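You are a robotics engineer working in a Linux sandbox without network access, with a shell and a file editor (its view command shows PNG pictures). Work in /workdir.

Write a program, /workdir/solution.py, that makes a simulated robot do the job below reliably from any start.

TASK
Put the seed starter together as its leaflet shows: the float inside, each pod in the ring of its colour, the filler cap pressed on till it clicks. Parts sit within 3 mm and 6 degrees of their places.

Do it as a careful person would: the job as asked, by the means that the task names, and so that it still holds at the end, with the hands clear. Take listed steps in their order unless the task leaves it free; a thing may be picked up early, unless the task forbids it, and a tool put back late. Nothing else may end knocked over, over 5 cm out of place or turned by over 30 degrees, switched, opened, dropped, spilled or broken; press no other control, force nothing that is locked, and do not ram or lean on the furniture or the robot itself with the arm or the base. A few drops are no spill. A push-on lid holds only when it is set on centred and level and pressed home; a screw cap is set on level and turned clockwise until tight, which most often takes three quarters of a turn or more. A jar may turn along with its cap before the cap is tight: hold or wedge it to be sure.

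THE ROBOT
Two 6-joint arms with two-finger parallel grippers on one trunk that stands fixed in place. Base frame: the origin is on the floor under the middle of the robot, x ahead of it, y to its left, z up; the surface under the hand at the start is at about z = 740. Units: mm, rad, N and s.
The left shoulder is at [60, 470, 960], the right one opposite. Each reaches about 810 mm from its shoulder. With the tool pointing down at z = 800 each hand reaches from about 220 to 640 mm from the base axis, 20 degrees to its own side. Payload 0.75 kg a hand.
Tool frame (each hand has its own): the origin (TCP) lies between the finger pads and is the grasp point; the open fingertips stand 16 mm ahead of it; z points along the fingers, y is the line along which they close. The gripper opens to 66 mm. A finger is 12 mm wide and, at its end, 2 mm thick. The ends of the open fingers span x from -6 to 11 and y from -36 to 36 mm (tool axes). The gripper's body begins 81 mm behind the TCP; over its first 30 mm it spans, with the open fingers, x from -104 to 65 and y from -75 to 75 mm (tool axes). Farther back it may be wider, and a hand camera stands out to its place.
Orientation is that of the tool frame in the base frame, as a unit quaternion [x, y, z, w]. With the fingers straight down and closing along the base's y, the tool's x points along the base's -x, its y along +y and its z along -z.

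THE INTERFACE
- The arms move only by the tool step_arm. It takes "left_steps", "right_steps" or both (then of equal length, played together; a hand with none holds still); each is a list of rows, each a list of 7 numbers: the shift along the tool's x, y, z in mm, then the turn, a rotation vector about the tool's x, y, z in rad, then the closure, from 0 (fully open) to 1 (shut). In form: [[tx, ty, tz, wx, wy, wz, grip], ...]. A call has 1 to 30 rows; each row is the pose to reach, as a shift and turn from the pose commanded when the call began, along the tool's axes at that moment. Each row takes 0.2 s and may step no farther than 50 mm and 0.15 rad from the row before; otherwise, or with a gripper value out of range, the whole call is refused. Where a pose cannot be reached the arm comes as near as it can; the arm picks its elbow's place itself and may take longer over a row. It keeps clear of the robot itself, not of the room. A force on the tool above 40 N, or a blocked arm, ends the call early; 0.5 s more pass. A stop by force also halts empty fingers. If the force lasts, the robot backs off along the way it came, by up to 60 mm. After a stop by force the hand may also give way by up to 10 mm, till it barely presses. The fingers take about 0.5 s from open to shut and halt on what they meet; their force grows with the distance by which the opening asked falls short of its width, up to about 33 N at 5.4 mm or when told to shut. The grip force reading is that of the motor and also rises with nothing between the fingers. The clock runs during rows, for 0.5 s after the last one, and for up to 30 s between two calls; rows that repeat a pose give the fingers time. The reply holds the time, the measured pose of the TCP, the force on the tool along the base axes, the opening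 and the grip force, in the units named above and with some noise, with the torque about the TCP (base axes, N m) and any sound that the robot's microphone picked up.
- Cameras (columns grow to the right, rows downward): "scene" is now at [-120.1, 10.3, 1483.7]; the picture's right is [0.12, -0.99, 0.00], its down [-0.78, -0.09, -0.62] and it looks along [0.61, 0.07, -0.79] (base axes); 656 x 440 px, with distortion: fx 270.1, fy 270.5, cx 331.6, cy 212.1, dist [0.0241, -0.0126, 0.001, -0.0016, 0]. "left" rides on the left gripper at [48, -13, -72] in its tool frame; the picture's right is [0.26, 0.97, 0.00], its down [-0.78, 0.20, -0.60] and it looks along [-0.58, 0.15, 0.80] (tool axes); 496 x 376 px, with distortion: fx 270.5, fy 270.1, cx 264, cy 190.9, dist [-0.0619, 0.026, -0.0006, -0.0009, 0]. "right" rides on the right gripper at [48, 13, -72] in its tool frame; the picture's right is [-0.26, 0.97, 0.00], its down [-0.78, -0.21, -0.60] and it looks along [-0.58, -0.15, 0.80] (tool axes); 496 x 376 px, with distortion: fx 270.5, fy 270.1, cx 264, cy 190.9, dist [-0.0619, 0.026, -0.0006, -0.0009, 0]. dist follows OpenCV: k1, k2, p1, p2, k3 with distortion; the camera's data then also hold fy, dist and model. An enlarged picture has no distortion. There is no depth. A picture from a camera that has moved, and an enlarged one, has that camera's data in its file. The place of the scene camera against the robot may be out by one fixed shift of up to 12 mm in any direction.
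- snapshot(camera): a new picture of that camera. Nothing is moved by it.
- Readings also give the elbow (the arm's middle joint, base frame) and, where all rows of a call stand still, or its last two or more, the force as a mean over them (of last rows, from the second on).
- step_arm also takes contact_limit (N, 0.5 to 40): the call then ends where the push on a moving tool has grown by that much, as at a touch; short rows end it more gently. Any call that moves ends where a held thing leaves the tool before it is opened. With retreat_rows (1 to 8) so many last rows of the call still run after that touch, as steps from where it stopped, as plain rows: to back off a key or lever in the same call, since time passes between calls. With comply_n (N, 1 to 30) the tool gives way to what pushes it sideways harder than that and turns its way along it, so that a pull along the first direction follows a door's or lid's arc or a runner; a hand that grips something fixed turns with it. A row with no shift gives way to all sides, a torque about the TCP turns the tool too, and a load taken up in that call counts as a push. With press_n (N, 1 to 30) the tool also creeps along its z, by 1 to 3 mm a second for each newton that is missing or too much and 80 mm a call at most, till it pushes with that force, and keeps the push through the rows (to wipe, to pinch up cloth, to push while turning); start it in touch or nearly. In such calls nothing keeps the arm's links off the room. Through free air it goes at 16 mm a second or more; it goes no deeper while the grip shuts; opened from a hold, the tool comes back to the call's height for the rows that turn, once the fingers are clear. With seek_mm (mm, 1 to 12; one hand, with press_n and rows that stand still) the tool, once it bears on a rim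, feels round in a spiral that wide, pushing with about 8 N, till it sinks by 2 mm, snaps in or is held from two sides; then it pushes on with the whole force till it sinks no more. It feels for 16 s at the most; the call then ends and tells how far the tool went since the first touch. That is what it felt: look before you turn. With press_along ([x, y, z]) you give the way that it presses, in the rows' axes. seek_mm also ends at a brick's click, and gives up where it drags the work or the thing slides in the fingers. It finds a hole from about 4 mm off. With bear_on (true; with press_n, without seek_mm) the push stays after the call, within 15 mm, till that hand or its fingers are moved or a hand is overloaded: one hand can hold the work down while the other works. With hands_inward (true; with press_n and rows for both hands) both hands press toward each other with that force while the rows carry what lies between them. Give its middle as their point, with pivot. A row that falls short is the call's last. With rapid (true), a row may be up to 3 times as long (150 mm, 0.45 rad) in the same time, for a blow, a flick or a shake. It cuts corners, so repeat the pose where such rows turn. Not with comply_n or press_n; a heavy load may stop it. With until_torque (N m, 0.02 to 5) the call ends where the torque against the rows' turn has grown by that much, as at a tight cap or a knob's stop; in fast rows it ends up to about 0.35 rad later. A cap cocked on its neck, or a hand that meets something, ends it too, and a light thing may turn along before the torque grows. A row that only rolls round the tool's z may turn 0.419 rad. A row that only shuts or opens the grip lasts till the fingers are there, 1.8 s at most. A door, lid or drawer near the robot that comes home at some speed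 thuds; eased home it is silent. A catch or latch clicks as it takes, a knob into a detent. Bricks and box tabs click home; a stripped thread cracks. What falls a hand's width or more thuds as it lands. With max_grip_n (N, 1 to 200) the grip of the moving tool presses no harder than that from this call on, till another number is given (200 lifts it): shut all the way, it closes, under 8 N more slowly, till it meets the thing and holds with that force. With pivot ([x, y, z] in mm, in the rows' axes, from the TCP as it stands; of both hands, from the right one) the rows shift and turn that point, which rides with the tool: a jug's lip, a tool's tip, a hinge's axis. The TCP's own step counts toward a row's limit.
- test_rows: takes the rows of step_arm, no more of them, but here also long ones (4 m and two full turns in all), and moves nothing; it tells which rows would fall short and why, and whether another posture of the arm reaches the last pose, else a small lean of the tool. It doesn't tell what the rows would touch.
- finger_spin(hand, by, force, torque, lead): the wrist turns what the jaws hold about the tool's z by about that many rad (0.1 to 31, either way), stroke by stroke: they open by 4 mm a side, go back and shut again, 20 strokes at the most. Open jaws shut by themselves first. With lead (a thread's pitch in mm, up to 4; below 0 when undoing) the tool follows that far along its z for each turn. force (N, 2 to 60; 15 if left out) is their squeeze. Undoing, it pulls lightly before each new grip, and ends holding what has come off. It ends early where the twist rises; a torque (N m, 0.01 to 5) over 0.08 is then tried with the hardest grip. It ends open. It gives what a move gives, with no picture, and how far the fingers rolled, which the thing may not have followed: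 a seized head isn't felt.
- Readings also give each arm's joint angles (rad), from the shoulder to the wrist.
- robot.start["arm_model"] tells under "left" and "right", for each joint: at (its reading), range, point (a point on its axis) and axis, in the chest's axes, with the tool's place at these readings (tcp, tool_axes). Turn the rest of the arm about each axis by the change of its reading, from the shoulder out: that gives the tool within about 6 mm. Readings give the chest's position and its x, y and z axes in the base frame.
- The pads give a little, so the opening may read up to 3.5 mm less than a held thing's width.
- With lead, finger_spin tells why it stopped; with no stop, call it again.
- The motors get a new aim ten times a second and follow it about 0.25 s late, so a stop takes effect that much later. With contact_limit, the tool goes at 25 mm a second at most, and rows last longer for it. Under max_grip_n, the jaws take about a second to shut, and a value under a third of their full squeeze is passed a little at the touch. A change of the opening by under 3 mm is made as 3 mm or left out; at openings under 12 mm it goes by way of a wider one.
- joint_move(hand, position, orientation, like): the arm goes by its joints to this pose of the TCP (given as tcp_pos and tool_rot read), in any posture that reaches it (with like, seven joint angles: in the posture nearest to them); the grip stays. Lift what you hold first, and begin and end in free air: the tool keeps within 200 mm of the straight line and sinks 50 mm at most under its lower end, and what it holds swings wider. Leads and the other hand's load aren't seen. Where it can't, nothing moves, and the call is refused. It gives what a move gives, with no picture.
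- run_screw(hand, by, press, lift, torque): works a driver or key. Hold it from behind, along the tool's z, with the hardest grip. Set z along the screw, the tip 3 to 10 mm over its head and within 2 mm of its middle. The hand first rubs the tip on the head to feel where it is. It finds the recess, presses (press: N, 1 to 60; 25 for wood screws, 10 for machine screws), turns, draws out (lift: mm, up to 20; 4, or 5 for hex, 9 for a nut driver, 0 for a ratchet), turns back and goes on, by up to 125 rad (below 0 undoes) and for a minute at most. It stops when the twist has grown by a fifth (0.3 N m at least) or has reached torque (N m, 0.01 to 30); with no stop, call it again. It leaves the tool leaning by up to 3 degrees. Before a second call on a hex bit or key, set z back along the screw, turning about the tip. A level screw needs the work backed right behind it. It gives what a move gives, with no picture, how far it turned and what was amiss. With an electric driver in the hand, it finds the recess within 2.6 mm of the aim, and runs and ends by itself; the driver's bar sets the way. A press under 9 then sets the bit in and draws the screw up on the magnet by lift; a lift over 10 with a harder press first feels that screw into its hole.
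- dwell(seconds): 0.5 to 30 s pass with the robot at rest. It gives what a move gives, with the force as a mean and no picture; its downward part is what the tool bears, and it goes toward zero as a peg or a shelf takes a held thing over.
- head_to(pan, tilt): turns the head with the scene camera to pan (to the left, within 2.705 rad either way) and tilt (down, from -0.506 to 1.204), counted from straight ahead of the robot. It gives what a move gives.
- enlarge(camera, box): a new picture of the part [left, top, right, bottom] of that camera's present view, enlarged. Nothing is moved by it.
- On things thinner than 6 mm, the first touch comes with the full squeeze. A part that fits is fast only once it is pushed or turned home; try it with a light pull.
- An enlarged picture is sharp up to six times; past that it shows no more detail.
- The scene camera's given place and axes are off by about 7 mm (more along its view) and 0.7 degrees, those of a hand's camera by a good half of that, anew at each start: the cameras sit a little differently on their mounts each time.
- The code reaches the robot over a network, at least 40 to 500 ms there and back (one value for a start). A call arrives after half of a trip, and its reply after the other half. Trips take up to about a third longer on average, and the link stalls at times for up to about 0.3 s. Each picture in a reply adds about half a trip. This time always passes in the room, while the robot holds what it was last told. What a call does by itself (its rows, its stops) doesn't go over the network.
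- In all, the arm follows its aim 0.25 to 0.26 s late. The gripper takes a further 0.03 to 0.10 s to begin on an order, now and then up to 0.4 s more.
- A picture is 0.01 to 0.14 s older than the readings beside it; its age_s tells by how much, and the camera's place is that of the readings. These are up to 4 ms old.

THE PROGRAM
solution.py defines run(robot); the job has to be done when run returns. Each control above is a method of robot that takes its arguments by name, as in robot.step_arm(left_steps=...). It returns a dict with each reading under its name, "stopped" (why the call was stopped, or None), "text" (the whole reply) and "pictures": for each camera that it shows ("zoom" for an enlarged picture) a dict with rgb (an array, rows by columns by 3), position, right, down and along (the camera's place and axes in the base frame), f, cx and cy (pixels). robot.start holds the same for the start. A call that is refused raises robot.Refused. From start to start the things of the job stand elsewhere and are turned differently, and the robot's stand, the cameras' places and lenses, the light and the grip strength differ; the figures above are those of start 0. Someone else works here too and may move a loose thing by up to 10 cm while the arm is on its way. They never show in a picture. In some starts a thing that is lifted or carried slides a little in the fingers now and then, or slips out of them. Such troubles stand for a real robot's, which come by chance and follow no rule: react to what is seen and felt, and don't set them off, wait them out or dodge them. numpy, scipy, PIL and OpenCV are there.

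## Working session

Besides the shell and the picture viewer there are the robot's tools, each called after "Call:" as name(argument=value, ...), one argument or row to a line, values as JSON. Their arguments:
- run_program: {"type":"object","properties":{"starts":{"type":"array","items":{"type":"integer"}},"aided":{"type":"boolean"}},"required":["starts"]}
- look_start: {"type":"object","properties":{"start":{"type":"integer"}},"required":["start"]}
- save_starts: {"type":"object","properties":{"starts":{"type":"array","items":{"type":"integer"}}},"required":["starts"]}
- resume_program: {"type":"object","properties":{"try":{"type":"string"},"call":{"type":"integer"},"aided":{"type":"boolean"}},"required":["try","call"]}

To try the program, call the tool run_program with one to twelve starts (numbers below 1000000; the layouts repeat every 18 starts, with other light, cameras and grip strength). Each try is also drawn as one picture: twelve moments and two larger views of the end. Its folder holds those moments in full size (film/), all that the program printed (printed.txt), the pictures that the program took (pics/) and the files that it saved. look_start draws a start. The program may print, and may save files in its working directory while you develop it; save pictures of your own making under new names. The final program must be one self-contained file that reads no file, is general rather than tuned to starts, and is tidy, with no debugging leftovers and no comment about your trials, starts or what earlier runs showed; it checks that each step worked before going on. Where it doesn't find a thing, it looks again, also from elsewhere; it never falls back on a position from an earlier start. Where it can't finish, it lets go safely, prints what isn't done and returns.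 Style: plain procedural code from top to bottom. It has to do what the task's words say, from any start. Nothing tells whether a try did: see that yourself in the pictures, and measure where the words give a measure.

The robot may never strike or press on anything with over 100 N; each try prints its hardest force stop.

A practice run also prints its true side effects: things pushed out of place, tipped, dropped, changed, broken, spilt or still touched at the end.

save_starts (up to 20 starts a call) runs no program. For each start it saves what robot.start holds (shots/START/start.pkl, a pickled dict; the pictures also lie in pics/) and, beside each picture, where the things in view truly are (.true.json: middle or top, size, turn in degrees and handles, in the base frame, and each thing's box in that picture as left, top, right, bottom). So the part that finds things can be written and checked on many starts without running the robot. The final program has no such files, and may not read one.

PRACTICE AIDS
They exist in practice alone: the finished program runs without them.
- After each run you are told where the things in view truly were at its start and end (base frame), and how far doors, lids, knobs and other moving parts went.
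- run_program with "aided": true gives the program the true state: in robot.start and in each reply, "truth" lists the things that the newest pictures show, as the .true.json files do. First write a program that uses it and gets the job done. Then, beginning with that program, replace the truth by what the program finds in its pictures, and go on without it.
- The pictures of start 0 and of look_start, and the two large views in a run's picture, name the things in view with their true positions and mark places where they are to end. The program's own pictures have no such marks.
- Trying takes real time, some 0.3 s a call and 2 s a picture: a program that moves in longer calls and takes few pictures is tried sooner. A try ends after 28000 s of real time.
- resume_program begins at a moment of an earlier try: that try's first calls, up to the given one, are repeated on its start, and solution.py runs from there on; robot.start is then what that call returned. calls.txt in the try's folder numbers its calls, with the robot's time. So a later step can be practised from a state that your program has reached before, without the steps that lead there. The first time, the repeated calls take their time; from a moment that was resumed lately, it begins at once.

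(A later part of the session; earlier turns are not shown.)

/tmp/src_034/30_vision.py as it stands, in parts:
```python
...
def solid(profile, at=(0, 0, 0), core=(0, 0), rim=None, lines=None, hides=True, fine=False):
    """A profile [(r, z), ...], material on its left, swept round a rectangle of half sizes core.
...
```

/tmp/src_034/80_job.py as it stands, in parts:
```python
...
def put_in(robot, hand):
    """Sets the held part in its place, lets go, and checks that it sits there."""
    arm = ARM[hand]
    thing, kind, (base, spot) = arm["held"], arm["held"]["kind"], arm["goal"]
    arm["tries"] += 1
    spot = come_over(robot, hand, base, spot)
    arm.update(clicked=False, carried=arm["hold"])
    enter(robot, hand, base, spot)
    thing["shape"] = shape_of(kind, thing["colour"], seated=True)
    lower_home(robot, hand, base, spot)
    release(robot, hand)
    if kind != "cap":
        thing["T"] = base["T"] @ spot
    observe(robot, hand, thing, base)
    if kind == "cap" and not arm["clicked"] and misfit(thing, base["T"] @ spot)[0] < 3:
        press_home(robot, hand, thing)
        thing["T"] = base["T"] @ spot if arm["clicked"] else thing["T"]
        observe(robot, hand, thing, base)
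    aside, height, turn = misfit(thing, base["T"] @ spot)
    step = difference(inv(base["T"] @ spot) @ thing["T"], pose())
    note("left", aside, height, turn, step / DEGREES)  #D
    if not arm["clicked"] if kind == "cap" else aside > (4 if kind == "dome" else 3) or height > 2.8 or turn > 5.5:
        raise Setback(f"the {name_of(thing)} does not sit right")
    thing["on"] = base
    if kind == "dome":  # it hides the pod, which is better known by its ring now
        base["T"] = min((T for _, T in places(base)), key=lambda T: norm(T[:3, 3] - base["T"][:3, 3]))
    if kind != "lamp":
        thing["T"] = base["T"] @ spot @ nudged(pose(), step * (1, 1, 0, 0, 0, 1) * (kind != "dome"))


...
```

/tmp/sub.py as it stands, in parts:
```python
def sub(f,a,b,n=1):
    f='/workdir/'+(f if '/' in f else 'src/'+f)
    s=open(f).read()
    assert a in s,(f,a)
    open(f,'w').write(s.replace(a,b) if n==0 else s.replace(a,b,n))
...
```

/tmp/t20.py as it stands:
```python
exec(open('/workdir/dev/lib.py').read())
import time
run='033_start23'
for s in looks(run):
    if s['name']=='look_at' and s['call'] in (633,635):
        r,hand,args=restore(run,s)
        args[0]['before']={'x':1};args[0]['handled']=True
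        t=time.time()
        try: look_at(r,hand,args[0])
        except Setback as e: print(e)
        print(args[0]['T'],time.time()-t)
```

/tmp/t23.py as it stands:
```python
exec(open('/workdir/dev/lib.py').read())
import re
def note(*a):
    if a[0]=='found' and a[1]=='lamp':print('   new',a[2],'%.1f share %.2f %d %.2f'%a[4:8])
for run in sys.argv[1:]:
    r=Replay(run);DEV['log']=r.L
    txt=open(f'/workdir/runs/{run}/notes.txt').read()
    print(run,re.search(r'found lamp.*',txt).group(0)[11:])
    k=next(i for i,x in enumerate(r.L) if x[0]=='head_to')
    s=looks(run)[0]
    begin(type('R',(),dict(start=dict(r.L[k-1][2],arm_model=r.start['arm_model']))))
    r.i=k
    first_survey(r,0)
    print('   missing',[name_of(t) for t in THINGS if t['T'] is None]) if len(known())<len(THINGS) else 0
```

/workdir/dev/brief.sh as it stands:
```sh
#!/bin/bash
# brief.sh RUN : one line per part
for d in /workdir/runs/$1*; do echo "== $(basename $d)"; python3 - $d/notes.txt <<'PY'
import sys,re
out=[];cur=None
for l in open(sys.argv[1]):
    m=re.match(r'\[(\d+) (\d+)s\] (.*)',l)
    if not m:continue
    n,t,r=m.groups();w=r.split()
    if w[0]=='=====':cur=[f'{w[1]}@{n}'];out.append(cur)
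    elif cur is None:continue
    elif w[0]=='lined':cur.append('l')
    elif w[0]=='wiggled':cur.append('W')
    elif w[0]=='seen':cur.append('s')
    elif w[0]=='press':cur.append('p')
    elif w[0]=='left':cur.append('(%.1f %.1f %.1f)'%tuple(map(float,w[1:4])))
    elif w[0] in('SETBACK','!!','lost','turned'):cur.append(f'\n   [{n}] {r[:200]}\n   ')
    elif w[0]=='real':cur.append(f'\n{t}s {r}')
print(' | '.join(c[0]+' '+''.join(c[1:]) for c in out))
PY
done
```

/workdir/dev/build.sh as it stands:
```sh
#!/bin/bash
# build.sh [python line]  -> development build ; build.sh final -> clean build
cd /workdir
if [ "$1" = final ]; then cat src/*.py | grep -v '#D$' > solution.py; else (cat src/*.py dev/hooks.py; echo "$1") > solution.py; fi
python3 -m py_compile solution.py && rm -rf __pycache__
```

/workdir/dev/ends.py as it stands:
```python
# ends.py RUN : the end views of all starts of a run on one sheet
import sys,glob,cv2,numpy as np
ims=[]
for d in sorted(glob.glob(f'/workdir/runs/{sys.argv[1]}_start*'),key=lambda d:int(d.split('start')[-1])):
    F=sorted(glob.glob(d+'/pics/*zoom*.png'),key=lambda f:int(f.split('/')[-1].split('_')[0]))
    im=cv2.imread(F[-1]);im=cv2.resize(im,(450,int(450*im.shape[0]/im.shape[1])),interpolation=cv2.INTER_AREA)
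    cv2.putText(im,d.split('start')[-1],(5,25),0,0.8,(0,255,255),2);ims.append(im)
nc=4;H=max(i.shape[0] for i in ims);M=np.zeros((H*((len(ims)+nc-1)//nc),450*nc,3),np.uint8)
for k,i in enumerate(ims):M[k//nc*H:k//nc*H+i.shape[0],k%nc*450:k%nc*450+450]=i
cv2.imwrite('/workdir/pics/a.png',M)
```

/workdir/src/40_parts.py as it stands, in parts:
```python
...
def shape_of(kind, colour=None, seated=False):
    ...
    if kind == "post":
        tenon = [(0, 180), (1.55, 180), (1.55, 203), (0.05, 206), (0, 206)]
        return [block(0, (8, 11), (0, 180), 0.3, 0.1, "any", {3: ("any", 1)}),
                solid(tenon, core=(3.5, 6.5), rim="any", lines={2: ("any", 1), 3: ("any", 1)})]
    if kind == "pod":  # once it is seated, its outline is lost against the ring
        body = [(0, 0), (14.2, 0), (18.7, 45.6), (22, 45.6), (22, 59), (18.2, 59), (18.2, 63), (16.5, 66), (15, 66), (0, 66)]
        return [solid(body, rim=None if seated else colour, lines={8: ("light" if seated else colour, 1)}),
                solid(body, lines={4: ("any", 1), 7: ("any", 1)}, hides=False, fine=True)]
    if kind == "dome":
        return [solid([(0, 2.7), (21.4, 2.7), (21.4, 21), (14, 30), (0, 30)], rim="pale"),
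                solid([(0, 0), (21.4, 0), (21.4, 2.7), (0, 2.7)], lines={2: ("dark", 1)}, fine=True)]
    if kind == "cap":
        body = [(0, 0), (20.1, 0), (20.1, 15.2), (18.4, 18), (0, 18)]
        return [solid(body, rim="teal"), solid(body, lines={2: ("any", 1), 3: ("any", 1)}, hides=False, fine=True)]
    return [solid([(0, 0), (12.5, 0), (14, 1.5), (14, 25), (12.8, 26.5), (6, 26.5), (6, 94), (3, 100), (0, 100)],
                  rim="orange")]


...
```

```bash
cd /workdir; sed -i "s/start=dict(r.L\[k-1\]\[2\],arm_model=r.start\['arm_model'\])/start=r.start/" /tmp/t23.py
export OMP_NUM_THREADS=1 OPENBLAS_NUM_THREADS=1
python3 /tmp/t23.py $(cd runs; ls -d 034_*) > /tmp/o0 2>&1 & python3 /tmp/t23.py $(cd runs; ls -d 028_*) > /tmp/o1 2>&1; wait; cat /tmp/o0 /tmp/o1 | paste - - | sed 's/ \[[-0-9. ]* 1.0\]//' | cut -c1-170 | head -30;  python3 /tmp/t20.py | grep -E "attitude|lies|look_at"
```

```text
034_start75 [622.6 352.5 739.6] 11.11 0.97 230 0.77 False	   new [622.59 352.56 739.63] 11.1 share 0.97 232 0.77
034_start76 [658.8 392.5 739.8] -17.13 0.95 219 0.75 False	   new [658.79 392.46 739.81] -17.1 share 0.95 221 0.75
034_start77 [689.2 333.9 739.6] 20.57 0.92 213 0.72 False	   new [689.14 333.92 739.6 ] 20.5 share 0.93 215 0.73
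034_start78 [619.9 368.6 739.8] -7.91 0.96 230 0.76 False	   new [619.9  368.58 739.8 ] -7.9 share 0.97 232 0.76
034_start79 [673.0 399.9 739.9] -24.04 0.67 154 0.51 False	   new [673.11 400.13 739.96] -23.9 share 0.68 154 0.51
034_start80 [639.9 375.1 739.7] 10.70 0.97 228 0.75 False	   new [639.86 375.12 739.71] 10.7 share 0.97 229 0.75
034_start81 [638.2 369.1 739.8] -5.43 0.94 223 0.74 False	   new [638.19 369.1  739.83] -5.4 share 0.96 227 0.75
034_start82 [648.4 351.1 739.8] -2.90 0.95 227 0.75 False	   new [648.33 351.06 739.84] -2.9 share 0.95 227 0.75
034_start83 [558.3 323.1 739.7] 0.19 0.95 237 0.75 False	   new [558.27 323.09 739.71] 0.2 share 0.97 241 0.76
034_start84 [663.6 346.2 739.6] 4.75 0.94 220 0.74 False	   new [663.57 346.23 739.66] 4.7 share 0.94 221 0.74
034_start85 [640.3 375.3 739.6] 21.48 0.94 223 0.75 False	   new [640.32 375.28 739.61] 21.5 share 0.95 225 0.76
034_start86 [604.3 371.9 739.7] 0.38 0.93 224 0.74 False	   new [604.32 371.9  739.75] 0.4 share 0.94 226 0.74
028_start58 [661.7 383.0 739.8] -17.86 0.94 217 0.74 False	   new [661.7  383.   739.83] -17.8 share 0.94 219 0.75
028_start64 [660.4 347.8 739.8] -3.24 0.94 224 0.75 False	   new [660.41 347.78 739.81] -3.2 share 0.95 227 0.76
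028_start65 [572.6 321.2 739.8] 0.05 0.96 235 0.74 False	   new [572.55 321.19 739.81] 0.1 share 0.97 238 0.75
028_start66 [668.2 355.2 739.7] 4.86 0.94 218 0.72 False	   new [668.2  355.21 739.76] 4.9 share 0.94 217 0.72
028_start67 [649.0 371.4 739.6] 21.05 0.93 217 0.73 False	   new [648.99 371.44 739.63] 21.0 share 0.95 224 0.75
028_start68 [606.0 368.7 739.7] 0.18 0.94 226 0.74 False	   new [605.98 368.68 739.75] 0.2 share 0.95 229 0.75
028_start69 [659.4 398.4 739.8] -20.90 0.93 214 0.71 False	   new [659.37 398.44 739.79] -20.9 share 0.94 217 0.72
028_start70 [617.6 356.7 739.6] 33.42 0.90 214 0.69 False	   new [617.61 356.72 739.65] 33.4 share 0.91 216 0.70
028_start71 [563.7 396.5 739.8] -12.82 0.94 231 0.73 False	   new [563.71 396.45 739.8 ] -12.8 share 0.96 234 0.74
028_start72 [606.0 362.5 739.7] 1.10 0.97 234 0.76 False	   new [605.94 362.53 739.69] 1.1 share 0.98 236 0.77
028_start73 [539.6 316.9 739.7] 1.24 0.94 236 0.73 False	   new [539.6  316.93 739.75] 1.3 share 0.95 241 0.74
028_start74 [634.8 373.8 739.8] -13.45 0.95 226 0.73 False	   new [634.8  373.83 739.79] -13.4 share 0.97 230 0.75
look_at dome [ 0.97  0.69 -1.63  0.39  0.02  0.32] [-6.51  6.13  3.43 -0.12  0.03  0.01] [(np.float64(0.83), 82), (np.float64(0.76), 479)]
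look_at dome [ 0.98  0.89 -1.25  0.44  0.07  0.26] [ 1.61 -1.78  2.02 -0.42  0.05 -0.01] [(np.float64(0.84), 108), (np.float64(0.8), 215)]
```

```bash
cd /workdir; cat > /tmp/e4.py <<'EOF'
exec(open('/tmp/sub.py').read())
sub('40_parts.py', '''    if kind == "dome":
        return [solid([(0, 2.7), (21.4, 2.7), (21.4, 21), (14, 30), (0, 30)], rim="pale"),
                solid([(0, 0), (21.4, 0), (21.4, 2.7), (0, 2.7)], lines={2: ("dark", 1)}, fine=True)]
''', '''    if kind == "dome":  # the outline of its dark band is lost against a pod
        band = [(0, 0), (21.4, 0), (21.4, 2.7), (0, 2.7)]
        return [solid([(0, 2.7), (21.4, 2.7), (21.4, 21), (14, 30), (0, 30)], rim="pale"),
                solid(band, rim=None if seated else "any", lines={2: ("dark", 1)}, fine=True)]
''')
sub('80_job.py', '''    arm["tries"] += 1
    spot = come_over''', '''    arm["tries"] += 1
    thing["shape"] = shape_of(kind, thing["colour"], seated=kind == "dome")
    spot = come_over''')
EOF
python3 /tmp/e4.py; python3 /tmp/t20.py | grep -E "attitude|lies|look_at"; grep -h "dome check" runs/034_start75/notes.txt | tail -6; cat dev/h_drop.py | head -0; ls dev
```

```text
attitude dome [ 354.74 -248.48  771.69] [-0.  0. -1.] 0.97 149
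the dome lies the other way up
attitude dome [ 355.28 -248.52  770.97] [-0. -0. -1.] 0.98 189
the dome lies the other way up
[745 850s] dome check 0.91 120 0.92 1.00
[745 850s] dome check 0.91 99 1.30 1.00
[745 850s] dome check 0.80 99 0.46 1.00
[745 850s] dome check 0.85 98 0.75 1.00
[745 850s] dome check 0.87 120 1.01 1.00
[745 850s] dome check 0.81 120 0.49 1.00
base.py
base2.py
brief.sh
build.sh
drops.py
e1.py
e2.py
e3.py
e4.py
e5.py
ends.py
firsts.py
h_drop.py
holds.py
hooks.py
kin.py
lib.py
mont.py
relook.py
resume.py
resurvey.py
show.py
util.py
zoomshow.py
```

```bash
cd /workdir; dev/build.sh; rm -rf /tmp/src_035; cp -r src /tmp/src_035
```

```text
(no output)
```

Call:
run_program(
  starts=[87,88,89,90,91,92,93,94,95,96,97,98],
)

```text
start 87: the program ran to its end; ended at 896 s after 691 calls; force stops 0; side effects: none; picture: runs/035_start87/film.png
truly, at the start (base frame, mm): seed starter tank middle [530.0, 15.0, 782.0], turned -89.0 degrees; level float middle [506.0, -431.0, 790.0], turned -71.0 degrees; grow deck middle [359.0, 337.0, 754.0], turned -74.0 degrees; red seed pod middle [671.0, -299.0, 785.0], turned -88.0 degrees; pod dome middle [454.0, -194.0, 755.0], turned -100.0 degrees; blue seed pod middle [606.0, -370.0, 785.0], turned -88.0 degrees; pod dome middle [388.0, -217.0, 755.0], turned -76.0 degrees; yellow seed pod middle [669.0, -232.0, 785.0], turned -88.0 degrees; pod dome middle [393.0, -298.0, 755.0], turned -117.0 degrees; yellow seed pod middle [603.0, -302.0, 785.0], turned -88.0 degrees; pod dome middle [520.0, -177.0, 755.0], turned -80.0 degrees; red seed pod middle [601.0, -234.0, 785.0], turned -88.0 degrees; pod dome middle [517.0, -269.0, 755.0], turned -99.0 degrees; blue seed pod middle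 [674.0, -367.0, 785.0], turned -88.0 degrees; pod dome middle [520.0, -347.0, 755.0], turned -122.0 degrees; lamp post middle [662.0, -432.0, 847.0], turned -88.0 degrees
truly, at the end (base frame, mm): seed starter tank middle [335.0, 18.0, 782.0], turned -88.0 degrees; level float middle [360.0, -81.0, 798.0], turned 151.0 degrees; grow deck middle [315.0, 16.0, 831.0], turned -88.0 degrees; red seed pod middle [272.0, 52.0, 816.0], turned -52.0 degrees; pod dome middle [271.0, 51.0, 852.0], turned -146.0 degrees; blue seed pod middle [356.0, 55.0, 816.0], turned -18.0 degrees; pod dome middle [268.0, 117.0, 851.0], turned -114.0 degrees; yellow seed pod middle [359.0, -11.0, 815.0], turned 22.0 degrees; pod dome middle [352.0, 121.0, 851.0], turned -155.0 degrees; yellow seed pod middle [269.0, 117.0, 815.0], turned 135.0 degrees; pod dome middle [274.0, -16.0, 852.0], turned -87.0 degrees; red seed pod middle [352.0, 120.0, 815.0], turned -27.0 degrees; pod dome middle [359.0, -11.0, 851.0], turned -43.0 degrees; blue seed pod middle [274.0, -15.0, 816.0], turned -27.0 degrees; pod dome middle [357.0, 55.0, 852.0], turned -136.0 degrees; lamp post middle [418.0, 21.0, 883.0], turned -88.0 degrees
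Setback: the right arm was stopped: stopped in row 7 (right hand): the held thing left the tool; the commanded pose is now the measured one
Done.

start 88: the program ran to its end; ended at 846 s after 701 calls; force stops 0; side effects: none; picture: runs/035_start88/film.png
truly, at the start (base frame, mm): seed starter tank middle [530.0, 26.0, 782.0], turned -91.0 degrees; level float middle [425.0, -362.0, 790.0], turned -70.0 degrees; grow deck middle [402.0, 334.0, 754.0], turned -88.0 degrees; red seed pod middle [670.0, -299.0, 785.0], turned -94.0 degrees; pod dome middle [367.0, -163.0, 755.0], turned -122.0 degrees; blue seed pod middle [597.0, -363.0, 785.0], turned -94.0 degrees; pod dome middle [407.0, -265.0, 755.0], turned -93.0 degrees; yellow seed pod middle [674.0, -231.0, 785.0], turned -94.0 degrees; pod dome middle [335.0, -319.0, 755.0], turned -94.0 degrees; yellow seed pod middle [602.0, -295.0, 785.0], turned -94.0 degrees; pod dome middle [477.0, -195.0, 755.0], turned -99.0 degrees; red seed pod middle [606.0, -227.0, 785.0], turned -94.0 degrees; pod dome middle [514.0, -268.0, 755.0], turned -90.0 degrees; blue seed pod middle [665.0, -367.0, 785.0], turned -94.0 degrees; pod dome middle [490.0, -341.0, 755.0], turned -66.0 degrees; lamp post middle [647.0, -430.0, 847.0], turned -94.0 degrees
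truly, at the end (base frame, mm): seed starter tank middle [330.0, 17.0, 782.0], turned -87.0 degrees; level float middle [355.0, -82.0, 798.0], turned -138.0 degrees; grow deck middle [310.0, 15.0, 831.0], turned -87.0 degrees; red seed pod middle [266.0, 49.0, 816.0], turned -58.0 degrees; pod dome middle [265.0, 114.0, 851.0], turned -159.0 degrees; blue seed pod middle [351.0, 53.0, 816.0], turned 13.0 degrees; pod dome middle [350.0, 53.0, 852.0], turned -132.0 degrees; yellow seed pod middle [354.0, -13.0, 815.0], turned 14.0 degrees; pod dome middle [347.0, 120.0, 851.0], turned -132.0 degrees; yellow seed pod middle [264.0, 115.0, 815.0], turned -39.0 degrees; pod dome middle [270.0, -17.0, 852.0], turned 4.0 degrees; red seed pod middle [347.0, 120.0, 815.0], turned -22.0 degrees; pod dome middle [355.0, -12.0, 851.0], turned -16.0 degrees; blue seed pod middle [270.0, -17.0, 816.0], turned -35.0 degrees; pod dome middle [266.0, 48.0, 852.0], turned 28.0 degrees; lamp post middle [413.0, 21.0, 883.0], turned -87.0 degrees
Done.

start 89: the program ran to its end; ended at 1238 s after 881 calls; force stops 0; side effects: none; picture: runs/035_start89/film.png
truly, at the start (base frame, mm): seed starter tank middle [528.0, 16.0, 782.0], turned -95.0 degrees; level float middle [507.0, -451.0, 790.0], turned -77.0 degrees; grow deck middle [381.0, 343.0, 754.0], turned -92.0 degrees; red seed pod middle [666.0, -293.0, 785.0], turned -90.0 degrees; pod dome middle [347.0, -62.0, 755.0], turned -81.0 degrees; blue seed pod middle [598.0, -361.0, 785.0], turned -90.0 degrees; pod dome middle [390.0, -200.0, 755.0], turned -98.0 degrees; yellow seed pod middle [667.0, -225.0, 785.0], turned -90.0 degrees; pod dome middle [453.0, -330.0, 755.0], turned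 -82.0 degrees; yellow seed pod middle [598.0, -293.0, 785.0], turned -90.0 degrees; pod dome middle [507.0, -176.0, 755.0], turned -86.0 degrees; red seed pod middle [599.0, -225.0, 785.0], turned -90.0 degrees; pod dome middle [519.0, -250.0, 755.0], turned -65.0 degrees; blue seed pod middle [666.0, -361.0, 785.0], turned -90.0 degrees; pod dome middle [518.0, -352.0, 755.0], turned -88.0 degrees; lamp post middle [651.0, -425.0, 847.0], turned -90.0 degrees
truly, at the end (base frame, mm): seed starter tank middle [328.0, 20.0, 782.0], turned -89.0 degrees; level float middle [350.0, -80.0, 798.0], turned 145.0 degrees; grow deck middle [309.0, 20.0, 831.0], turned -89.0 degrees; red seed pod middle [266.0, 56.0, 816.0], turned -56.0 degrees; pod dome middle [350.0, 123.0, 851.0], turned 71.0 degrees; blue seed pod middle [351.0, 58.0, 816.0], turned -19.0 degrees; pod dome middle [352.0, 57.0, 852.0], turned -146.0 degrees; yellow seed pod middle [352.0, -8.0, 815.0], turned 26.0 degrees; pod dome middle [266.0, 121.0, 851.0], turned 39.0 degrees; yellow seed pod middle [265.0, 121.0, 815.0], turned -9.0 degrees; pod dome middle [268.0, -10.0, 852.0], turned -84.0 degrees; red seed pod middle [349.0, 123.0, 815.0], turned -29.0 degrees; pod dome middle [352.0, -8.0, 851.0], turned -4.0 degrees; blue seed pod middle [268.0, -9.0, 816.0], turned -36.0 degrees; pod dome middle [266.0, 56.0, 852.0], turned -6.0 degrees; lamp post middle [411.0, 21.0, 883.0], turned -89.0 degrees
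Setback: the post cannot be lined up with its seat
Setback: the post cannot be lined up with its seat
Setback: the post does not go home
Setback: the left arm was stopped: stopped in row 7 (left hand): the held thing left the tool; the commanded pose is now the measured one
Done.

start 90: the program ran to its end; ended at 1100 s after 754 calls; force stops 0; side effects: none; picture: runs/035_start90/film.png
truly, at the start (base frame, mm): seed starter tank middle [515.0, 39.0, 782.0], turned -92.0 degrees; level float middle [514.0, -439.0, 790.0], turned -103.0 degrees; grow deck middle [448.0, 371.0, 754.0], turned -72.0 degrees; red seed pod middle [667.0, -244.0, 785.0], turned -94.0 degrees; pod dome middle [453.0, -148.0, 755.0], turned -92.0 degrees; blue seed pod middle [594.0, -306.0, 785.0], turned -94.0 degrees; pod dome middle [423.0, -213.0, 755.0], turned -98.0 degrees; yellow seed pod middle [672.0, -176.0, 785.0], turned -94.0 degrees; pod dome middle [452.0, -328.0, 755.0], turned -94.0 degrees; yellow seed pod middle [599.0, -238.0, 785.0], turned -94.0 degrees; pod dome middle [518.0, -185.0, 755.0], turned -90.0 degrees; red seed pod middle [604.0, -171.0, 785.0], turned -94.0 degrees; pod dome middle [495.0, -252.0, 755.0], turned -86.0 degrees; blue seed pod middle [662.0, -311.0, 785.0], turned -94.0 degrees; pod dome middle [520.0, -348.0, 755.0], turned -89.0 degrees; lamp post middle [643.0, -374.0, 847.0], turned -94.0 degrees
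truly, at the end (base frame, mm): seed starter tank middle [349.0, 13.0, 782.0], turned -89.0 degrees; level float middle [371.0, -87.0, 798.0], turned -61.0 degrees; grow deck middle [329.0, 12.0, 831.0], turned -89.0 degrees; red seed pod middle [286.0, 48.0, 816.0], turned -49.0 degrees; pod dome middle [370.0, 115.0, 851.0], turned 78.0 degrees; blue seed pod middle [370.0, 49.0, 816.0], turned -19.0 degrees; pod dome middle [370.0, 50.0, 852.0], turned -136.0 degrees; yellow seed pod middle [370.0, -17.0, 815.0], turned -121.0 degrees; pod dome middle [286.0, 114.0, 851.0], turned 26.0 degrees; yellow seed pod middle [286.0, 114.0, 815.0], turned -49.0 degrees; pod dome middle [286.0, -17.0, 852.0], turned -88.0 degrees; red seed pod middle [369.0, 115.0, 815.0], turned -30.0 degrees; pod dome middle [370.0, -17.0, 851.0], turned -35.0 degrees; blue seed pod middle [286.0, -17.0, 816.0], turned -36.0 degrees; pod dome middle [286.0, 48.0, 852.0], turned 11.0 degrees; lamp post middle [432.0, 13.0, 883.0], turned -89.0 degrees
Setback: the deck does not sit right
Setback: the dome is not where it was
Done.

start 91: the program ran to its end; ended at 815 s after 689 calls; force stops 0; side effects: none; picture: runs/035_start91/film.png
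truly, at the start (base frame, mm): seed starter tank middle [552.0, 34.0, 782.0], turned -89.0 degrees; level float middle [510.0, -457.0, 790.0], turned -108.0 degrees; grow deck middle [408.0, 348.0, 754.0], turned -86.0 degrees; red seed pod middle [668.0, -297.0, 785.0], turned -94.0 degrees; pod dome middle [384.0, -75.0, 755.0], turned -77.0 degrees; blue seed pod middle [595.0, -360.0, 785.0], turned -94.0 degrees; pod dome middle [333.0, -238.0, 755.0], turned -54.0 degrees; yellow seed pod middle [672.0, -229.0, 785.0], turned -94.0 degrees; pod dome middle [429.0, -339.0, 755.0], turned -79.0 degrees; yellow seed pod middle [600.0, -292.0, 785.0], turned -94.0 degrees; pod dome middle [424.0, -193.0, 755.0], turned -111.0 degrees; red seed pod middle [605.0, -224.0, 785.0], turned -94.0 degrees; pod dome middle [515.0, -268.0, 755.0], turned -94.0 degrees; blue seed pod middle [663.0, -365.0, 785.0], turned -94.0 degrees; pod dome middle [508.0, -338.0, 755.0], turned -89.0 degrees; lamp post middle [644.0, -427.0, 847.0], turned -94.0 degrees
truly, at the end (base frame, mm): seed starter tank middle [343.0, 22.0, 782.0], turned -88.0 degrees; level float middle [367.0, -77.0, 798.0], turned 12.0 degrees; grow deck middle [324.0, 21.0, 831.0], turned -88.0 degrees; red seed pod middle [280.0, 56.0, 816.0], turned -48.0 degrees; pod dome middle [362.0, 125.0, 851.0], turned 176.0 degrees; blue seed pod middle [364.0, 58.0, 816.0], turned -17.0 degrees; pod dome middle [278.0, 121.0, 851.0], turned -92.0 degrees; yellow seed pod middle [367.0, -6.0, 815.0], turned -119.0 degrees; pod dome middle [364.0, 58.0, 852.0], turned 21.0 degrees; yellow seed pod middle [278.0, 121.0, 815.0], turned -48.0 degrees; pod dome middle [280.0, 56.0, 852.0], turned -149.0 degrees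; red seed pod middle [362.0, 125.0, 815.0], turned -29.0 degrees; pod dome middle [283.0, -9.0, 852.0], turned 17.0 degrees; blue seed pod middle [283.0, -10.0, 816.0], turned -35.0 degrees; pod dome middle [367.0, -6.0, 851.0], turned -105.0 degrees; lamp post middle [426.0, 24.0, 883.0], turned -88.0 degrees
Setback: the dome is not where it was
Done.

start 92: the program ran to its end; ended at 934 s after 684 calls; force stops 0; side effects: none; picture: runs/035_start92/film.png
truly, at the start (base frame, mm): seed starter tank middle [531.0, 20.0, 782.0], turned -94.0 degrees; level float middle [459.0, -356.0, 790.0], turned -73.0 degrees; grow deck middle [467.0, 386.0, 754.0], turned -88.0 degrees; red seed pod middle [676.0, -254.0, 785.0], turned -90.0 degrees; pod dome middle [440.0, -172.0, 755.0], turned -81.0 degrees; blue seed pod middle [608.0, -321.0, 785.0], turned -90.0 degrees; pod dome middle [349.0, -248.0, 755.0], turned -82.0 degrees; yellow seed pod middle [677.0, -186.0, 785.0], turned -90.0 degrees; pod dome middle [360.0, -343.0, 755.0], turned -69.0 degrees; yellow seed pod middle [608.0, -253.0, 785.0], turned -90.0 degrees; pod dome middle [511.0, -199.0, 755.0], turned -84.0 degrees; red seed pod middle [609.0, -185.0, 785.0], turned -90.0 degrees; pod dome middle [468.0, -265.0, 755.0], turned -75.0 degrees; blue seed pod middle [676.0, -322.0, 785.0], turned -90.0 degrees; pod dome middle [535.0, -351.0, 755.0], turned -118.0 degrees; lamp post middle [661.0, -385.0, 847.0], turned -90.0 degrees
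truly, at the end (base frame, mm): seed starter tank middle [350.0, 16.0, 782.0], turned -89.0 degrees; level float middle [372.0, -84.0, 798.0], turned 137.0 degrees; grow deck middle [330.0, 15.0, 831.0], turned -89.0 degrees; red seed pod middle [287.0, 51.0, 816.0], turned -64.0 degrees; pod dome middle [287.0, 50.0, 852.0], turned -113.0 degrees; blue seed pod middle [371.0, 52.0, 816.0], turned -19.0 degrees; pod dome middle [286.0, 116.0, 851.0], turned -112.0 degrees; yellow seed pod middle [372.0, -13.0, 815.0], turned -120.0 degrees; pod dome middle [370.0, 118.0, 851.0], turned 43.0 degrees; yellow seed pod middle [287.0, 117.0, 815.0], turned -50.0 degrees; pod dome middle [289.0, -15.0, 852.0], turned -52.0 degrees; red seed pod middle [370.0, 118.0, 815.0], turned -28.0 degrees; pod dome middle [371.0, 51.0, 852.0], turned -104.0 degrees; blue seed pod middle [289.0, -15.0, 816.0], turned -50.0 degrees; pod dome middle [372.0, -13.0, 851.0], turned -148.0 degrees; lamp post middle [433.0, 17.0, 883.0], turned -89.0 degrees
Done.

start 93: the program ran to its end; ended at 1093 s after 793 calls; force stops 0; side effects: none; picture: runs/035_start93/film.png
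truly, at the start (base frame, mm): seed starter tank middle [538.0, 21.0, 782.0], turned -100.0 degrees; level float middle [516.0, -430.0, 790.0], turned -67.0 degrees; grow deck middle [406.0, 370.0, 754.0], turned -73.0 degrees; red seed pod middle [677.0, -266.0, 785.0], turned -91.0 degrees; pod dome middle [337.0, -78.0, 755.0], turned -71.0 degrees; blue seed pod middle [608.0, -333.0, 785.0], turned -91.0 degrees; pod dome middle [360.0, -180.0, 755.0], turned -64.0 degrees; yellow seed pod middle [678.0, -198.0, 785.0], turned -91.0 degrees; pod dome middle [388.0, -302.0, 755.0], turned -75.0 degrees; yellow seed pod middle [609.0, -265.0, 785.0], turned -91.0 degrees; pod dome middle [483.0, -197.0, 755.0], turned -92.0 degrees; red seed pod middle [610.0, -197.0, 785.0], turned -91.0 degrees; pod dome middle [484.0, -269.0, 755.0], turned -86.0 degrees; blue seed pod middle [676.0, -334.0, 785.0], turned -91.0 degrees; pod dome middle [515.0, -334.0, 755.0], turned -72.0 degrees; lamp post middle [661.0, -398.0, 847.0], turned -91.0 degrees
truly, at the end (base frame, mm): seed starter tank middle [335.0, 15.0, 782.0], turned -89.0 degrees; level float middle [358.0, -86.0, 798.0], turned 154.0 degrees; grow deck middle [315.0, 13.0, 831.0], turned -89.0 degrees; red seed pod middle [273.0, 49.0, 816.0], turned -56.0 degrees; pod dome middle [272.0, 116.0, 851.0], turned 10.0 degrees; blue seed pod middle [357.0, 52.0, 816.0], turned -27.0 degrees; pod dome middle [356.0, 52.0, 852.0], turned -113.0 degrees; yellow seed pod middle [357.0, -15.0, 815.0], turned -119.0 degrees; pod dome middle [355.0, 117.0, 851.0], turned -114.0 degrees; yellow seed pod middle [272.0, 115.0, 815.0], turned -39.0 degrees; pod dome middle [273.0, -18.0, 852.0], turned 19.0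 degrees; red seed pod middle [355.0, 117.0, 815.0], turned -25.0 degrees; pod dome middle [273.0, 48.0, 852.0], turned 6.0 degrees; blue seed pod middle [274.0, -17.0, 816.0], turned -39.0 degrees; pod dome middle [357.0, -15.0, 851.0], turned 13.0 degrees; lamp post middle [418.0, 16.0, 883.0], turned -89.0 degrees
Setback: the left arm was stopped: stopped in row 4 (left hand): the held thing left the tool; the commanded pose is now the measured one
Setback: the red pod has swung in the fingers
Done.

start 94: the program ran to its end; ended at 924 s after 664 calls; force stops 0; side effects: none; picture: runs/035_start94/film.png
truly, at the start (base frame, mm): seed starter tank middle [497.0, 13.0, 782.0], turned -87.0 degrees; level float middle [532.0, -433.0, 790.0], turned -97.0 degrees; grow deck middle [466.0, 345.0, 754.0], turned -78.0 degrees; red seed pod middle [667.0, -302.0, 785.0], turned -92.0 degrees; pod dome middle [391.0, -197.0, 755.0], turned -81.0 degrees; blue seed pod middle [597.0, -368.0, 785.0], turned -92.0 degrees; pod dome middle [456.0, -213.0, 755.0], turned -89.0 degrees; yellow seed pod middle [669.0, -234.0, 785.0], turned -92.0 degrees; pod dome middle [414.0, -329.0, 755.0], turned -62.0 degrees; yellow seed pod middle [599.0, -300.0, 785.0], turned -92.0 degrees; pod dome middle [520.0, -184.0, 755.0], turned -95.0 degrees; red seed pod middle [601.0, -232.0, 785.0], turned -92.0 degrees; pod dome middle [519.0, -252.0, 755.0], turned -100.0 degrees; blue seed pod middle [665.0, -370.0, 785.0], turned -92.0 degrees; pod dome middle [515.0, -353.0, 755.0], turned -82.0 degrees; lamp post middle [649.0, -434.0, 847.0], turned -92.0 degrees
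truly, at the end (base frame, mm): seed starter tank middle [330.0, 25.0, 782.0], turned -89.0 degrees; level float middle [353.0, -75.0, 798.0], turned 124.0 degrees; grow deck middle [311.0, 24.0, 831.0], turned -89.0 degrees; red seed pod middle [269.0, 60.0, 816.0], turned -59.0 degrees; pod dome middle [268.0, 125.0, 851.0], turned -141.0 degrees; blue seed pod middle [352.0, 61.0, 816.0], turned -18.0 degrees; pod dome middle [268.0, 60.0, 852.0], turned -140.0 degrees; yellow seed pod middle [352.0, -5.0, 815.0], turned 21.0 degrees; pod dome middle [353.0, 127.0, 851.0], turned 49.0 degrees; yellow seed pod middle [267.0, 125.0, 815.0], turned -9.0 degrees; pod dome middle [268.0, -5.0, 852.0], turned -84.0 degrees; red seed pod middle [352.0, 127.0, 815.0], turned -100.0 degrees; pod dome middle [352.0, -4.0, 851.0], turned -138.0 degrees; blue seed pod middle [268.0, -5.0, 816.0], turned -29.0 degrees; pod dome middle [352.0, 62.0, 852.0], turned -91.0 degrees; lamp post middle [413.0, 26.0, 883.0], turned -89.0 degrees
Done.

start 95: the program ran to its end; ended at 885 s after 679 calls; force stops 0; side effects: none; picture: runs/035_start95/film.png
truly, at the start (base frame, mm): seed starter tank middle [509.0, 18.0, 782.0], turned -80.0 degrees; level float middle [489.0, -344.0, 790.0], turned -103.0 degrees; grow deck middle [475.0, 383.0, 754.0], turned -84.0 degrees; red seed pod middle [661.0, -284.0, 785.0], turned -88.0 degrees; pod dome middle [428.0, -190.0, 755.0], turned -96.0 degrees; blue seed pod middle [595.0, -355.0, 785.0], turned -88.0 degrees; pod dome middle [449.0, -256.0, 755.0], turned -100.0 degrees; yellow seed pod middle [658.0, -216.0, 785.0], turned -88.0 degrees; pod dome middle [331.0, -339.0, 755.0], turned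 -63.0 degrees; yellow seed pod middle [593.0, -287.0, 785.0], turned -88.0 degrees; pod dome middle [519.0, -193.0, 755.0], turned -96.0 degrees; red seed pod middle [590.0, -219.0, 785.0], turned -88.0 degrees; pod dome middle [522.0, -268.0, 755.0], turned -96.0 degrees; blue seed pod middle [663.0, -352.0, 785.0], turned -88.0 degrees; pod dome middle [428.0, -323.0, 755.0], turned -76.0 degrees; lamp post middle [652.0, -417.0, 847.0], turned -88.0 degrees
truly, at the end (base frame, mm): seed starter tank middle [344.0, 33.0, 782.0], turned -88.0 degrees; level float middle [369.0, -67.0, 798.0], turned 18.0 degrees; grow deck middle [324.0, 31.0, 831.0], turned -88.0 degrees; red seed pod middle [280.0, 66.0, 816.0], turned -58.0 degrees; pod dome middle [279.0, 67.0, 852.0], turned -134.0 degrees; blue seed pod middle [364.0, 70.0, 816.0], turned 20.0 degrees; pod dome middle [363.0, 69.0, 852.0], turned -130.0 degrees; yellow seed pod middle [366.0, 4.0, 815.0], turned -107.0 degrees; pod dome middle [361.0, 135.0, 851.0], turned -102.0 degrees; yellow seed pod middle [277.0, 133.0, 815.0], turned 2.0 degrees; pod dome middle [282.0, 1.0, 852.0], turned -54.0 degrees; red seed pod middle [361.0, 135.0, 815.0], turned 4.0 degrees; pod dome middle [366.0, 4.0, 851.0], turned -44.0 degrees; blue seed pod middle [282.0, 1.0, 816.0], turned -25.0 degrees; pod dome middle [277.0, 133.0, 851.0], turned -94.0 degrees; lamp post middle [427.0, 37.0, 883.0], turned -88.0 degrees
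Done.

start 96: the program ran to its end; ended at 856 s after 803 calls; force stops 0; side effects: none; picture: runs/035_start96/film.png
truly, at the start (base frame, mm): seed starter tank middle [529.0, 25.0, 782.0], turned -89.0 degrees; level float middle [531.0, -279.0, 790.0], turned -77.0 degrees; grow deck middle [430.0, 360.0, 754.0], turned -98.0 degrees; red seed pod middle [667.0, -242.0, 785.0], turned -90.0 degrees; pod dome middle [334.0, -90.0, 755.0], turned -126.0 degrees; blue seed pod middle [599.0, -310.0, 785.0], turned -90.0 degrees; pod dome middle [454.0, -269.0, 755.0], turned -92.0 degrees; yellow seed pod middle [667.0, -174.0, 785.0], turned -90.0 degrees; pod dome middle [351.0, -353.0, 755.0], turned -76.0 degrees; yellow seed pod middle [599.0, -242.0, 785.0], turned -90.0 degrees; pod dome middle [508.0, -193.0, 755.0], turned -109.0 degrees; red seed pod middle [599.0, -174.0, 785.0], turned -90.0 degrees; pod dome middle [389.0, -176.0, 755.0], turned -68.0 degrees; blue seed pod middle [667.0, -310.0, 785.0], turned -90.0 degrees; pod dome middle [520.0, -352.0, 755.0], turned -87.0 degrees; lamp post middle [653.0, -374.0, 847.0], turned -90.0 degrees
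truly, at the end (base frame, mm): seed starter tank middle [343.0, 26.0, 782.0], turned -88.0 degrees; level float middle [368.0, -74.0, 798.0], turned -45.0 degrees; grow deck middle [323.0, 25.0, 831.0], turned -88.0 degrees; red seed pod middle [279.0, 60.0, 816.0], turned -59.0 degrees; pod dome middle [278.0, 127.0, 851.0], turned -176.0 degrees; blue seed pod middle [364.0, 62.0, 816.0], turned -20.0 degrees; pod dome middle [279.0, 60.0, 852.0], turned -120.0 degrees; yellow seed pod middle [366.0, -2.0, 815.0], turned -118.0 degrees; pod dome middle [362.0, 129.0, 851.0], turned 36.0 degrees; yellow seed pod middle [278.0, 126.0, 815.0], turned -48.0 degrees; pod dome middle [281.0, -5.0, 852.0], turned -76.0 degrees; red seed pod middle [362.0, 128.0, 815.0], turned -21.0 degrees; pod dome middle [363.0, 62.0, 852.0], turned -116.0 degrees; blue seed pod middle [282.0, -6.0, 816.0], turned -46.0 degrees; pod dome middle [365.0, -2.0, 851.0], turned -103.0 degrees; lamp post middle [426.0, 30.0, 883.0], turned -88.0 degrees
Setback: the red pod has swung in the fingers
Setback: the red pod has swung in the fingers
Setback: the right arm was stopped: stopped in row 4 (right hand): the held thing left the tool; the commanded pose is now the measured one
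Done.

start 97: the program ran to its end; ended at 934 s after 799 calls; force stops 0; side effects: none; picture: runs/035_start97/film.png
truly, at the start (base frame, mm): seed starter tank middle [539.0, 35.0, 782.0], turned -89.0 degrees; level float middle [498.0, -439.0, 790.0], turned -89.0 degrees; grow deck middle [411.0, 359.0, 754.0], turned -95.0 degrees; red seed pod middle [656.0, -271.0, 785.0], turned -88.0 degrees; pod dome middle [322.0, -133.0, 755.0], turned -73.0 degrees; blue seed pod middle [591.0, -342.0, 785.0], turned -88.0 degrees; pod dome middle [371.0, -282.0, 755.0], turned -63.0 degrees; yellow seed pod middle [653.0, -204.0, 785.0], turned -88.0 degrees; pod dome middle [349.0, -204.0, 755.0], turned -114.0 degrees; yellow seed pod middle [588.0, -274.0, 785.0], turned -88.0 degrees; pod dome middle [505.0, -166.0, 755.0], turned -84.0 degrees; red seed pod middle [585.0, -206.0, 785.0], turned -88.0 degrees; pod dome middle [495.0, -258.0, 755.0], turned -67.0 degrees; blue seed pod middle [658.0, -339.0, 785.0], turned -88.0 degrees; pod dome middle [506.0, -344.0, 755.0], turned -93.0 degrees; lamp post middle [647.0, -404.0, 847.0], turned -88.0 degrees
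truly, at the end (base frame, mm): seed starter tank middle [328.0, 27.0, 782.0], turned -88.0 degrees; level float middle [353.0, -73.0, 798.0], turned 133.0 degrees; grow deck middle [310.0, 25.0, 831.0], turned -88.0 degrees; red seed pod middle [266.0, 60.0, 816.0], turned -49.0 degrees; pod dome middle [349.0, 64.0, 852.0], turned -122.0 degrees; blue seed pod middle [350.0, 64.0, 816.0], turned 21.0 degrees; pod dome middle [347.0, 129.0, 851.0], turned -102.0 degrees; yellow seed pod middle [354.0, -2.0, 815.0], turned 3.0 degrees; pod dome middle [265.0, 126.0, 851.0], turned -153.0 degrees; yellow seed pod middle [264.0, 127.0, 815.0], turned 1.0 degrees; pod dome middle [269.0, -5.0, 852.0], turned -82.0 degrees; red seed pod middle [347.0, 130.0, 815.0], turned -22.0 degrees; pod dome middle [354.0, -1.0, 851.0], turned -14.0 degrees; blue seed pod middle [269.0, -5.0, 816.0], turned -26.0 degrees; pod dome middle [266.0, 60.0, 852.0], turned 4.0 degrees; lamp post middle [412.0, 31.0, 883.0], turned -88.0 degrees
Setback: the right arm was stopped: stopped in row 1 (left hand): the held thing left the tool; the commanded pose is now the measured one
Setback: the left hand is held up by something
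Setback: the left arm cannot reach so far
Setback: the left hand is held up by something
Setback: the left hand is held up by something
Done.

start 98: the program ran to its end; ended at 769 s after 666 calls; force stops 0; side effects: none; picture: runs/035_start98/film.png
truly, at the start (base frame, mm): seed starter tank middle [569.0, 34.0, 782.0], turned -95.0 degrees; level float middle [512.0, -439.0, 790.0], turned -94.0 degrees; grow deck middle [434.0, 373.0, 754.0], turned -87.0 degrees; red seed pod middle [663.0, -276.0, 785.0], turned -87.0 degrees; pod dome middle [358.0, -180.0, 755.0], turned -104.0 degrees; blue seed pod middle [599.0, -348.0, 785.0], turned -87.0 degrees; pod dome middle [425.0, -252.0, 755.0], turned -120.0 degrees; yellow seed pod middle [659.0, -209.0, 785.0], turned -87.0 degrees; pod dome middle [342.0, -306.0, 755.0], turned -97.0 degrees; yellow seed pod middle [595.0, -280.0, 785.0], turned -87.0 degrees; pod dome middle [471.0, -164.0, 755.0], turned -59.0 degrees; red seed pod middle [591.0, -212.0, 785.0], turned -87.0 degrees; pod dome middle [509.0, -253.0, 755.0], turned -109.0 degrees; blue seed pod middle [666.0, -344.0, 785.0], turned -87.0 degrees; pod dome middle [445.0, -335.0, 755.0], turned -88.0 degrees; lamp post middle [656.0, -409.0, 847.0], turned -87.0 degrees
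truly, at the end (base frame, mm): seed starter tank middle [342.0, 21.0, 782.0], turned -89.0 degrees; level float middle [366.0, -79.0, 798.0], turned 127.0 degrees; grow deck middle [323.0, 20.0, 831.0], turned -89.0 degrees; red seed pod middle [280.0, 55.0, 816.0], turned -50.0 degrees; pod dome middle [364.0, 57.0, 852.0], turned -152.0 degrees; blue seed pod middle [364.0, 57.0, 816.0], turned -18.0 degrees; pod dome middle [280.0, 55.0, 852.0], turned -38.0 degrees; yellow seed pod middle [366.0, -9.0, 815.0], turned -108.0 degrees; pod dome middle [361.0, 122.0, 851.0], turned -135.0 degrees; yellow seed pod middle [278.0, 121.0, 815.0], turned -38.0 degrees; pod dome middle [281.0, -11.0, 852.0], turned -28.0 degrees; red seed pod middle [362.0, 123.0, 815.0], turned -28.0 degrees; pod dome middle [367.0, -8.0, 851.0], turned -68.0 degrees; blue seed pod middle [281.0, -11.0, 816.0], turned -28.0 degrees; pod dome middle [278.0, 121.0, 851.0], turned -107.0 degrees; lamp post middle [425.0, 23.0, 883.0], turned -89.0 degrees
Done.
```

```bash
cd /workdir; python3 dev/ends.py 035; for s in 89 90 93 96 97; do dev/brief.sh 035_start$s | sed 's/; the commanded pose.*//' | grep -v "^ *$" | cut -c1-330; done
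```

```text
== 035_start89
float@20  | float@57  | float@76 ls(1.5 0.8 0.6) | deck@114 ls(0.9 0.1 0.5) | cap@152 lWsp
   [185] !! step_arm None (heard: snap)
   p(0.3 -0.2 0.5) | pod@196 ls(1.2 -0.4 0.6) | pod@227 ls(0.7 -0.7 0.0) | pod@258 ls(0.6 -0.4 0.6) | pod@291 ls(0.1 -0.7 0.1) | pod@322 ls(0.3 -0.8 0.2) | pod@355 ls(0.2 -0.7 1.0) | dome@386 ls(1.5 -0.8 1.4) | dome@423 ls(1.4 -0.9 3.0) | dome@457 ls(2.2 -0.1 1.2) | dome@490 ls(1.9 0.1 1.1) | dome@523 ls(1.6 -0.4 1.6) | dome@556
   [643] SETBACK the post cannot be lined up with its seat
    | post@653 llllll
   [689] SETBACK the post cannot be lined up with its seat
    | post@699 llllllsss
   [756] SETBACK the post does not go home
    | post@766 ls(0.2 1.1 0.5) | lamp@798 
   [810] !! step_arm stopped in row 7 (left hand): the held thing left the tool
   [810] SETBACK the left arm was stopped: stopped in row 7 (left hand): the held thing left the tool
    | lamp@821 llls(2.5 1.1 2.4)
1233s real 1520.51 cpu 187.42
== 035_start90
float@20  | float@56  | float@75 ls(1.0 0.2 0.3) | deck@106 lllsss(3.9 2.1 2.6)
   [154] SETBACK the deck does not sit right
    | deck@161 ls(0.5 0.2 0.2) | cap@201 lsp
   [230] !! step_arm None (heard: snap)
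   p(0.4 -0.3 0.4) | pod@241 ls(1.3 -0.5 0.6) | pod@278 ls(1.1 -0.4 0.8) | pod@309 ls(0.6 -0.6 0.4) | pod@340 ls(0.6 -1.0 0.3) | pod@371 lss(0.5 -1.2 0.3) | pod@409 ls(0.1 -1.2 0.5) | dome@440 
   [442] SETBACK the dome is not where it was
   [449] lost dome 0.00
    | dome@449 ls(2.3 -0.3 1.4) | dome@490 ls(1.3 -0.2 3.2) | dome@527 ls(1.5 -1.1 1.1) | dome@560 lls(1.7 -0.7 0.5) | dome@599 ls(1.4 -0.6 1.4) | dome@632 ls(1.2 -0.3 1.9) | post@665 ls(0.3 0.6 0.5) | lamp@711 ls(0.4 -0.9 1.7)
1095s real 1359.17 cpu 149.17
== 035_start93
float@20  | float@56  | float@76 ls(1.4 0.9 0.6) | deck@114 
   [125] !! step_arm stopped in row 4 (left hand): the held thing left the tool
   [125] SETBACK the left arm was stopped: stopped in row 4 (left hand): the held thing left the tool
    | deck@134 lls(0.6 0.3 0.2) | cap@175 ls
   [206] !! step_arm None (heard: snap)
   p(0.4 -0.2 0.7)
   [217] lost dome 0.00
    | pod@217 lls(0.8 -0.4 0.2) | pod@260 ls(0.5 -0.7 0.1) | pod@293 ls(0.2 -0.4 0.3) | pod@329 lWl
   [357] SETBACK the red pod has swung in the fingers
    | pod@365  | pod@379 ls(0.4 -0.3 0.4) | pod@410 lss(0.5 -1.0 0.3) | pod@450 lss(0.7 -0.8 0.5) | dome@486 ls(1.6 -0.7 1.2) | dome@519 ls(0.6 0.1 0.8) | dome@554 llls(1.5 -0.7 1.8) | dome@595 ls(1.7 -0.2 0.8) | dome@631 ls(1.2 -0.8 1.5) | dome@671 ls(1.6 -0.6 0.9) | post@704 ls(0.4 0.2 1.0) | lamp@746 lls(0.3 -0.7 1.5)
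1089s real 1329.04 cpu 140.47
== 035_start96
float@20  | float@56  | float@75 llls(1.0 0.8 0.7) | deck@116 ls(0.8 0.1 0.4) | cap@153 ls
   [182] !! step_arm None (heard: snap)
   p(0.2 0.1 0.6) | pod@193 llWl
   [220] SETBACK the red pod has swung in the fingers
    | pod@228  | pod@241 lWl
   [266] SETBACK the red pod has swung in the fingers
    | pod@274  | pod@288 ls(1.4 -0.2 1.0) | pod@319 ls(0.8 -1.0 0.5) | pod@356 ls(1.0 -0.6 0.6) | pod@387 ls(0.1 -0.9 0.3) | pod@418 ls(0.9 -1.3 0.6) | pod@449 ls(0.2 -1.1 0.6) | dome@480 ls(1.9 -1.1 0.9) | dome@519 ls(0.4 0.1 2.0) | dome@553 ls(1.9 -0.7 1.1) | dome@588 
   [598] !! step_arm stopped in row 4 (right hand): the held thing left the tool
   [598] SETBACK the right arm was stopped: stopped in row 4 (right hand): the held thing left the tool
    | dome@608 ls(1.7 -0.5 1.5) | dome@643 ls(1.4 0.1 0.6) | dome@678 ls(1.5 -1.0 0.3) | post@711 ls(0.3 -0.1 1.0) | lamp@758 ls(0.7 -0.1 1.8)
855s real 1175.02 cpu 145.80
== 035_start97
float@20  | float@56  | float@75 ls(1.3 0.7 0.7) | deck@110 ls(0.7 0.1 0.3) | cap@143 ls
   [171] !! step_arm None (heard: snap)
   p(0.3 -0.1 0.7) | pod@182 ls(1.1 -0.3 0.6) | pod@215 ls(0.8 -0.8 0.2) | pod@246 ls(1.1 -0.4 0.7) | pod@277 ls(0.2 -0.8 0.2) | pod@312 ls(0.8 -0.5 0.3) | pod@346 ls(0.7 -0.8 0.7) | dome@380 ls(1.4 -1.4 1.1) | dome@416 lls(0.2 -0.0 0.4) | dome@458 ls(1.7 -1.0 0.6) | dome@492 ls(2.0 -0.2 0.8) | dome@526 lls(1.4 -0.3 0.5) | dome@
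   [654] !! step_arm stopped in row 1 (left hand): the held thing left the tool
   [654] SETBACK the right arm was stopped: stopped in row 1 (left hand): the held thing left the tool
    | lamp@664 
   [673] SETBACK the left hand is held up by something
   [680] lost lamp 0.10
    | lamp@681 
   [690] SETBACK the left arm cannot reach so far
   [697] lost lamp 0.20
    | lamp@698 
   [703] SETBACK the left hand is held up by something
    | lamp@711 
   [721] SETBACK the left hand is held up by something
    | lamp@729  | lamp@748 lls(0.4 0.5 1.7)
932s real 1202.85 cpu 136.11
```

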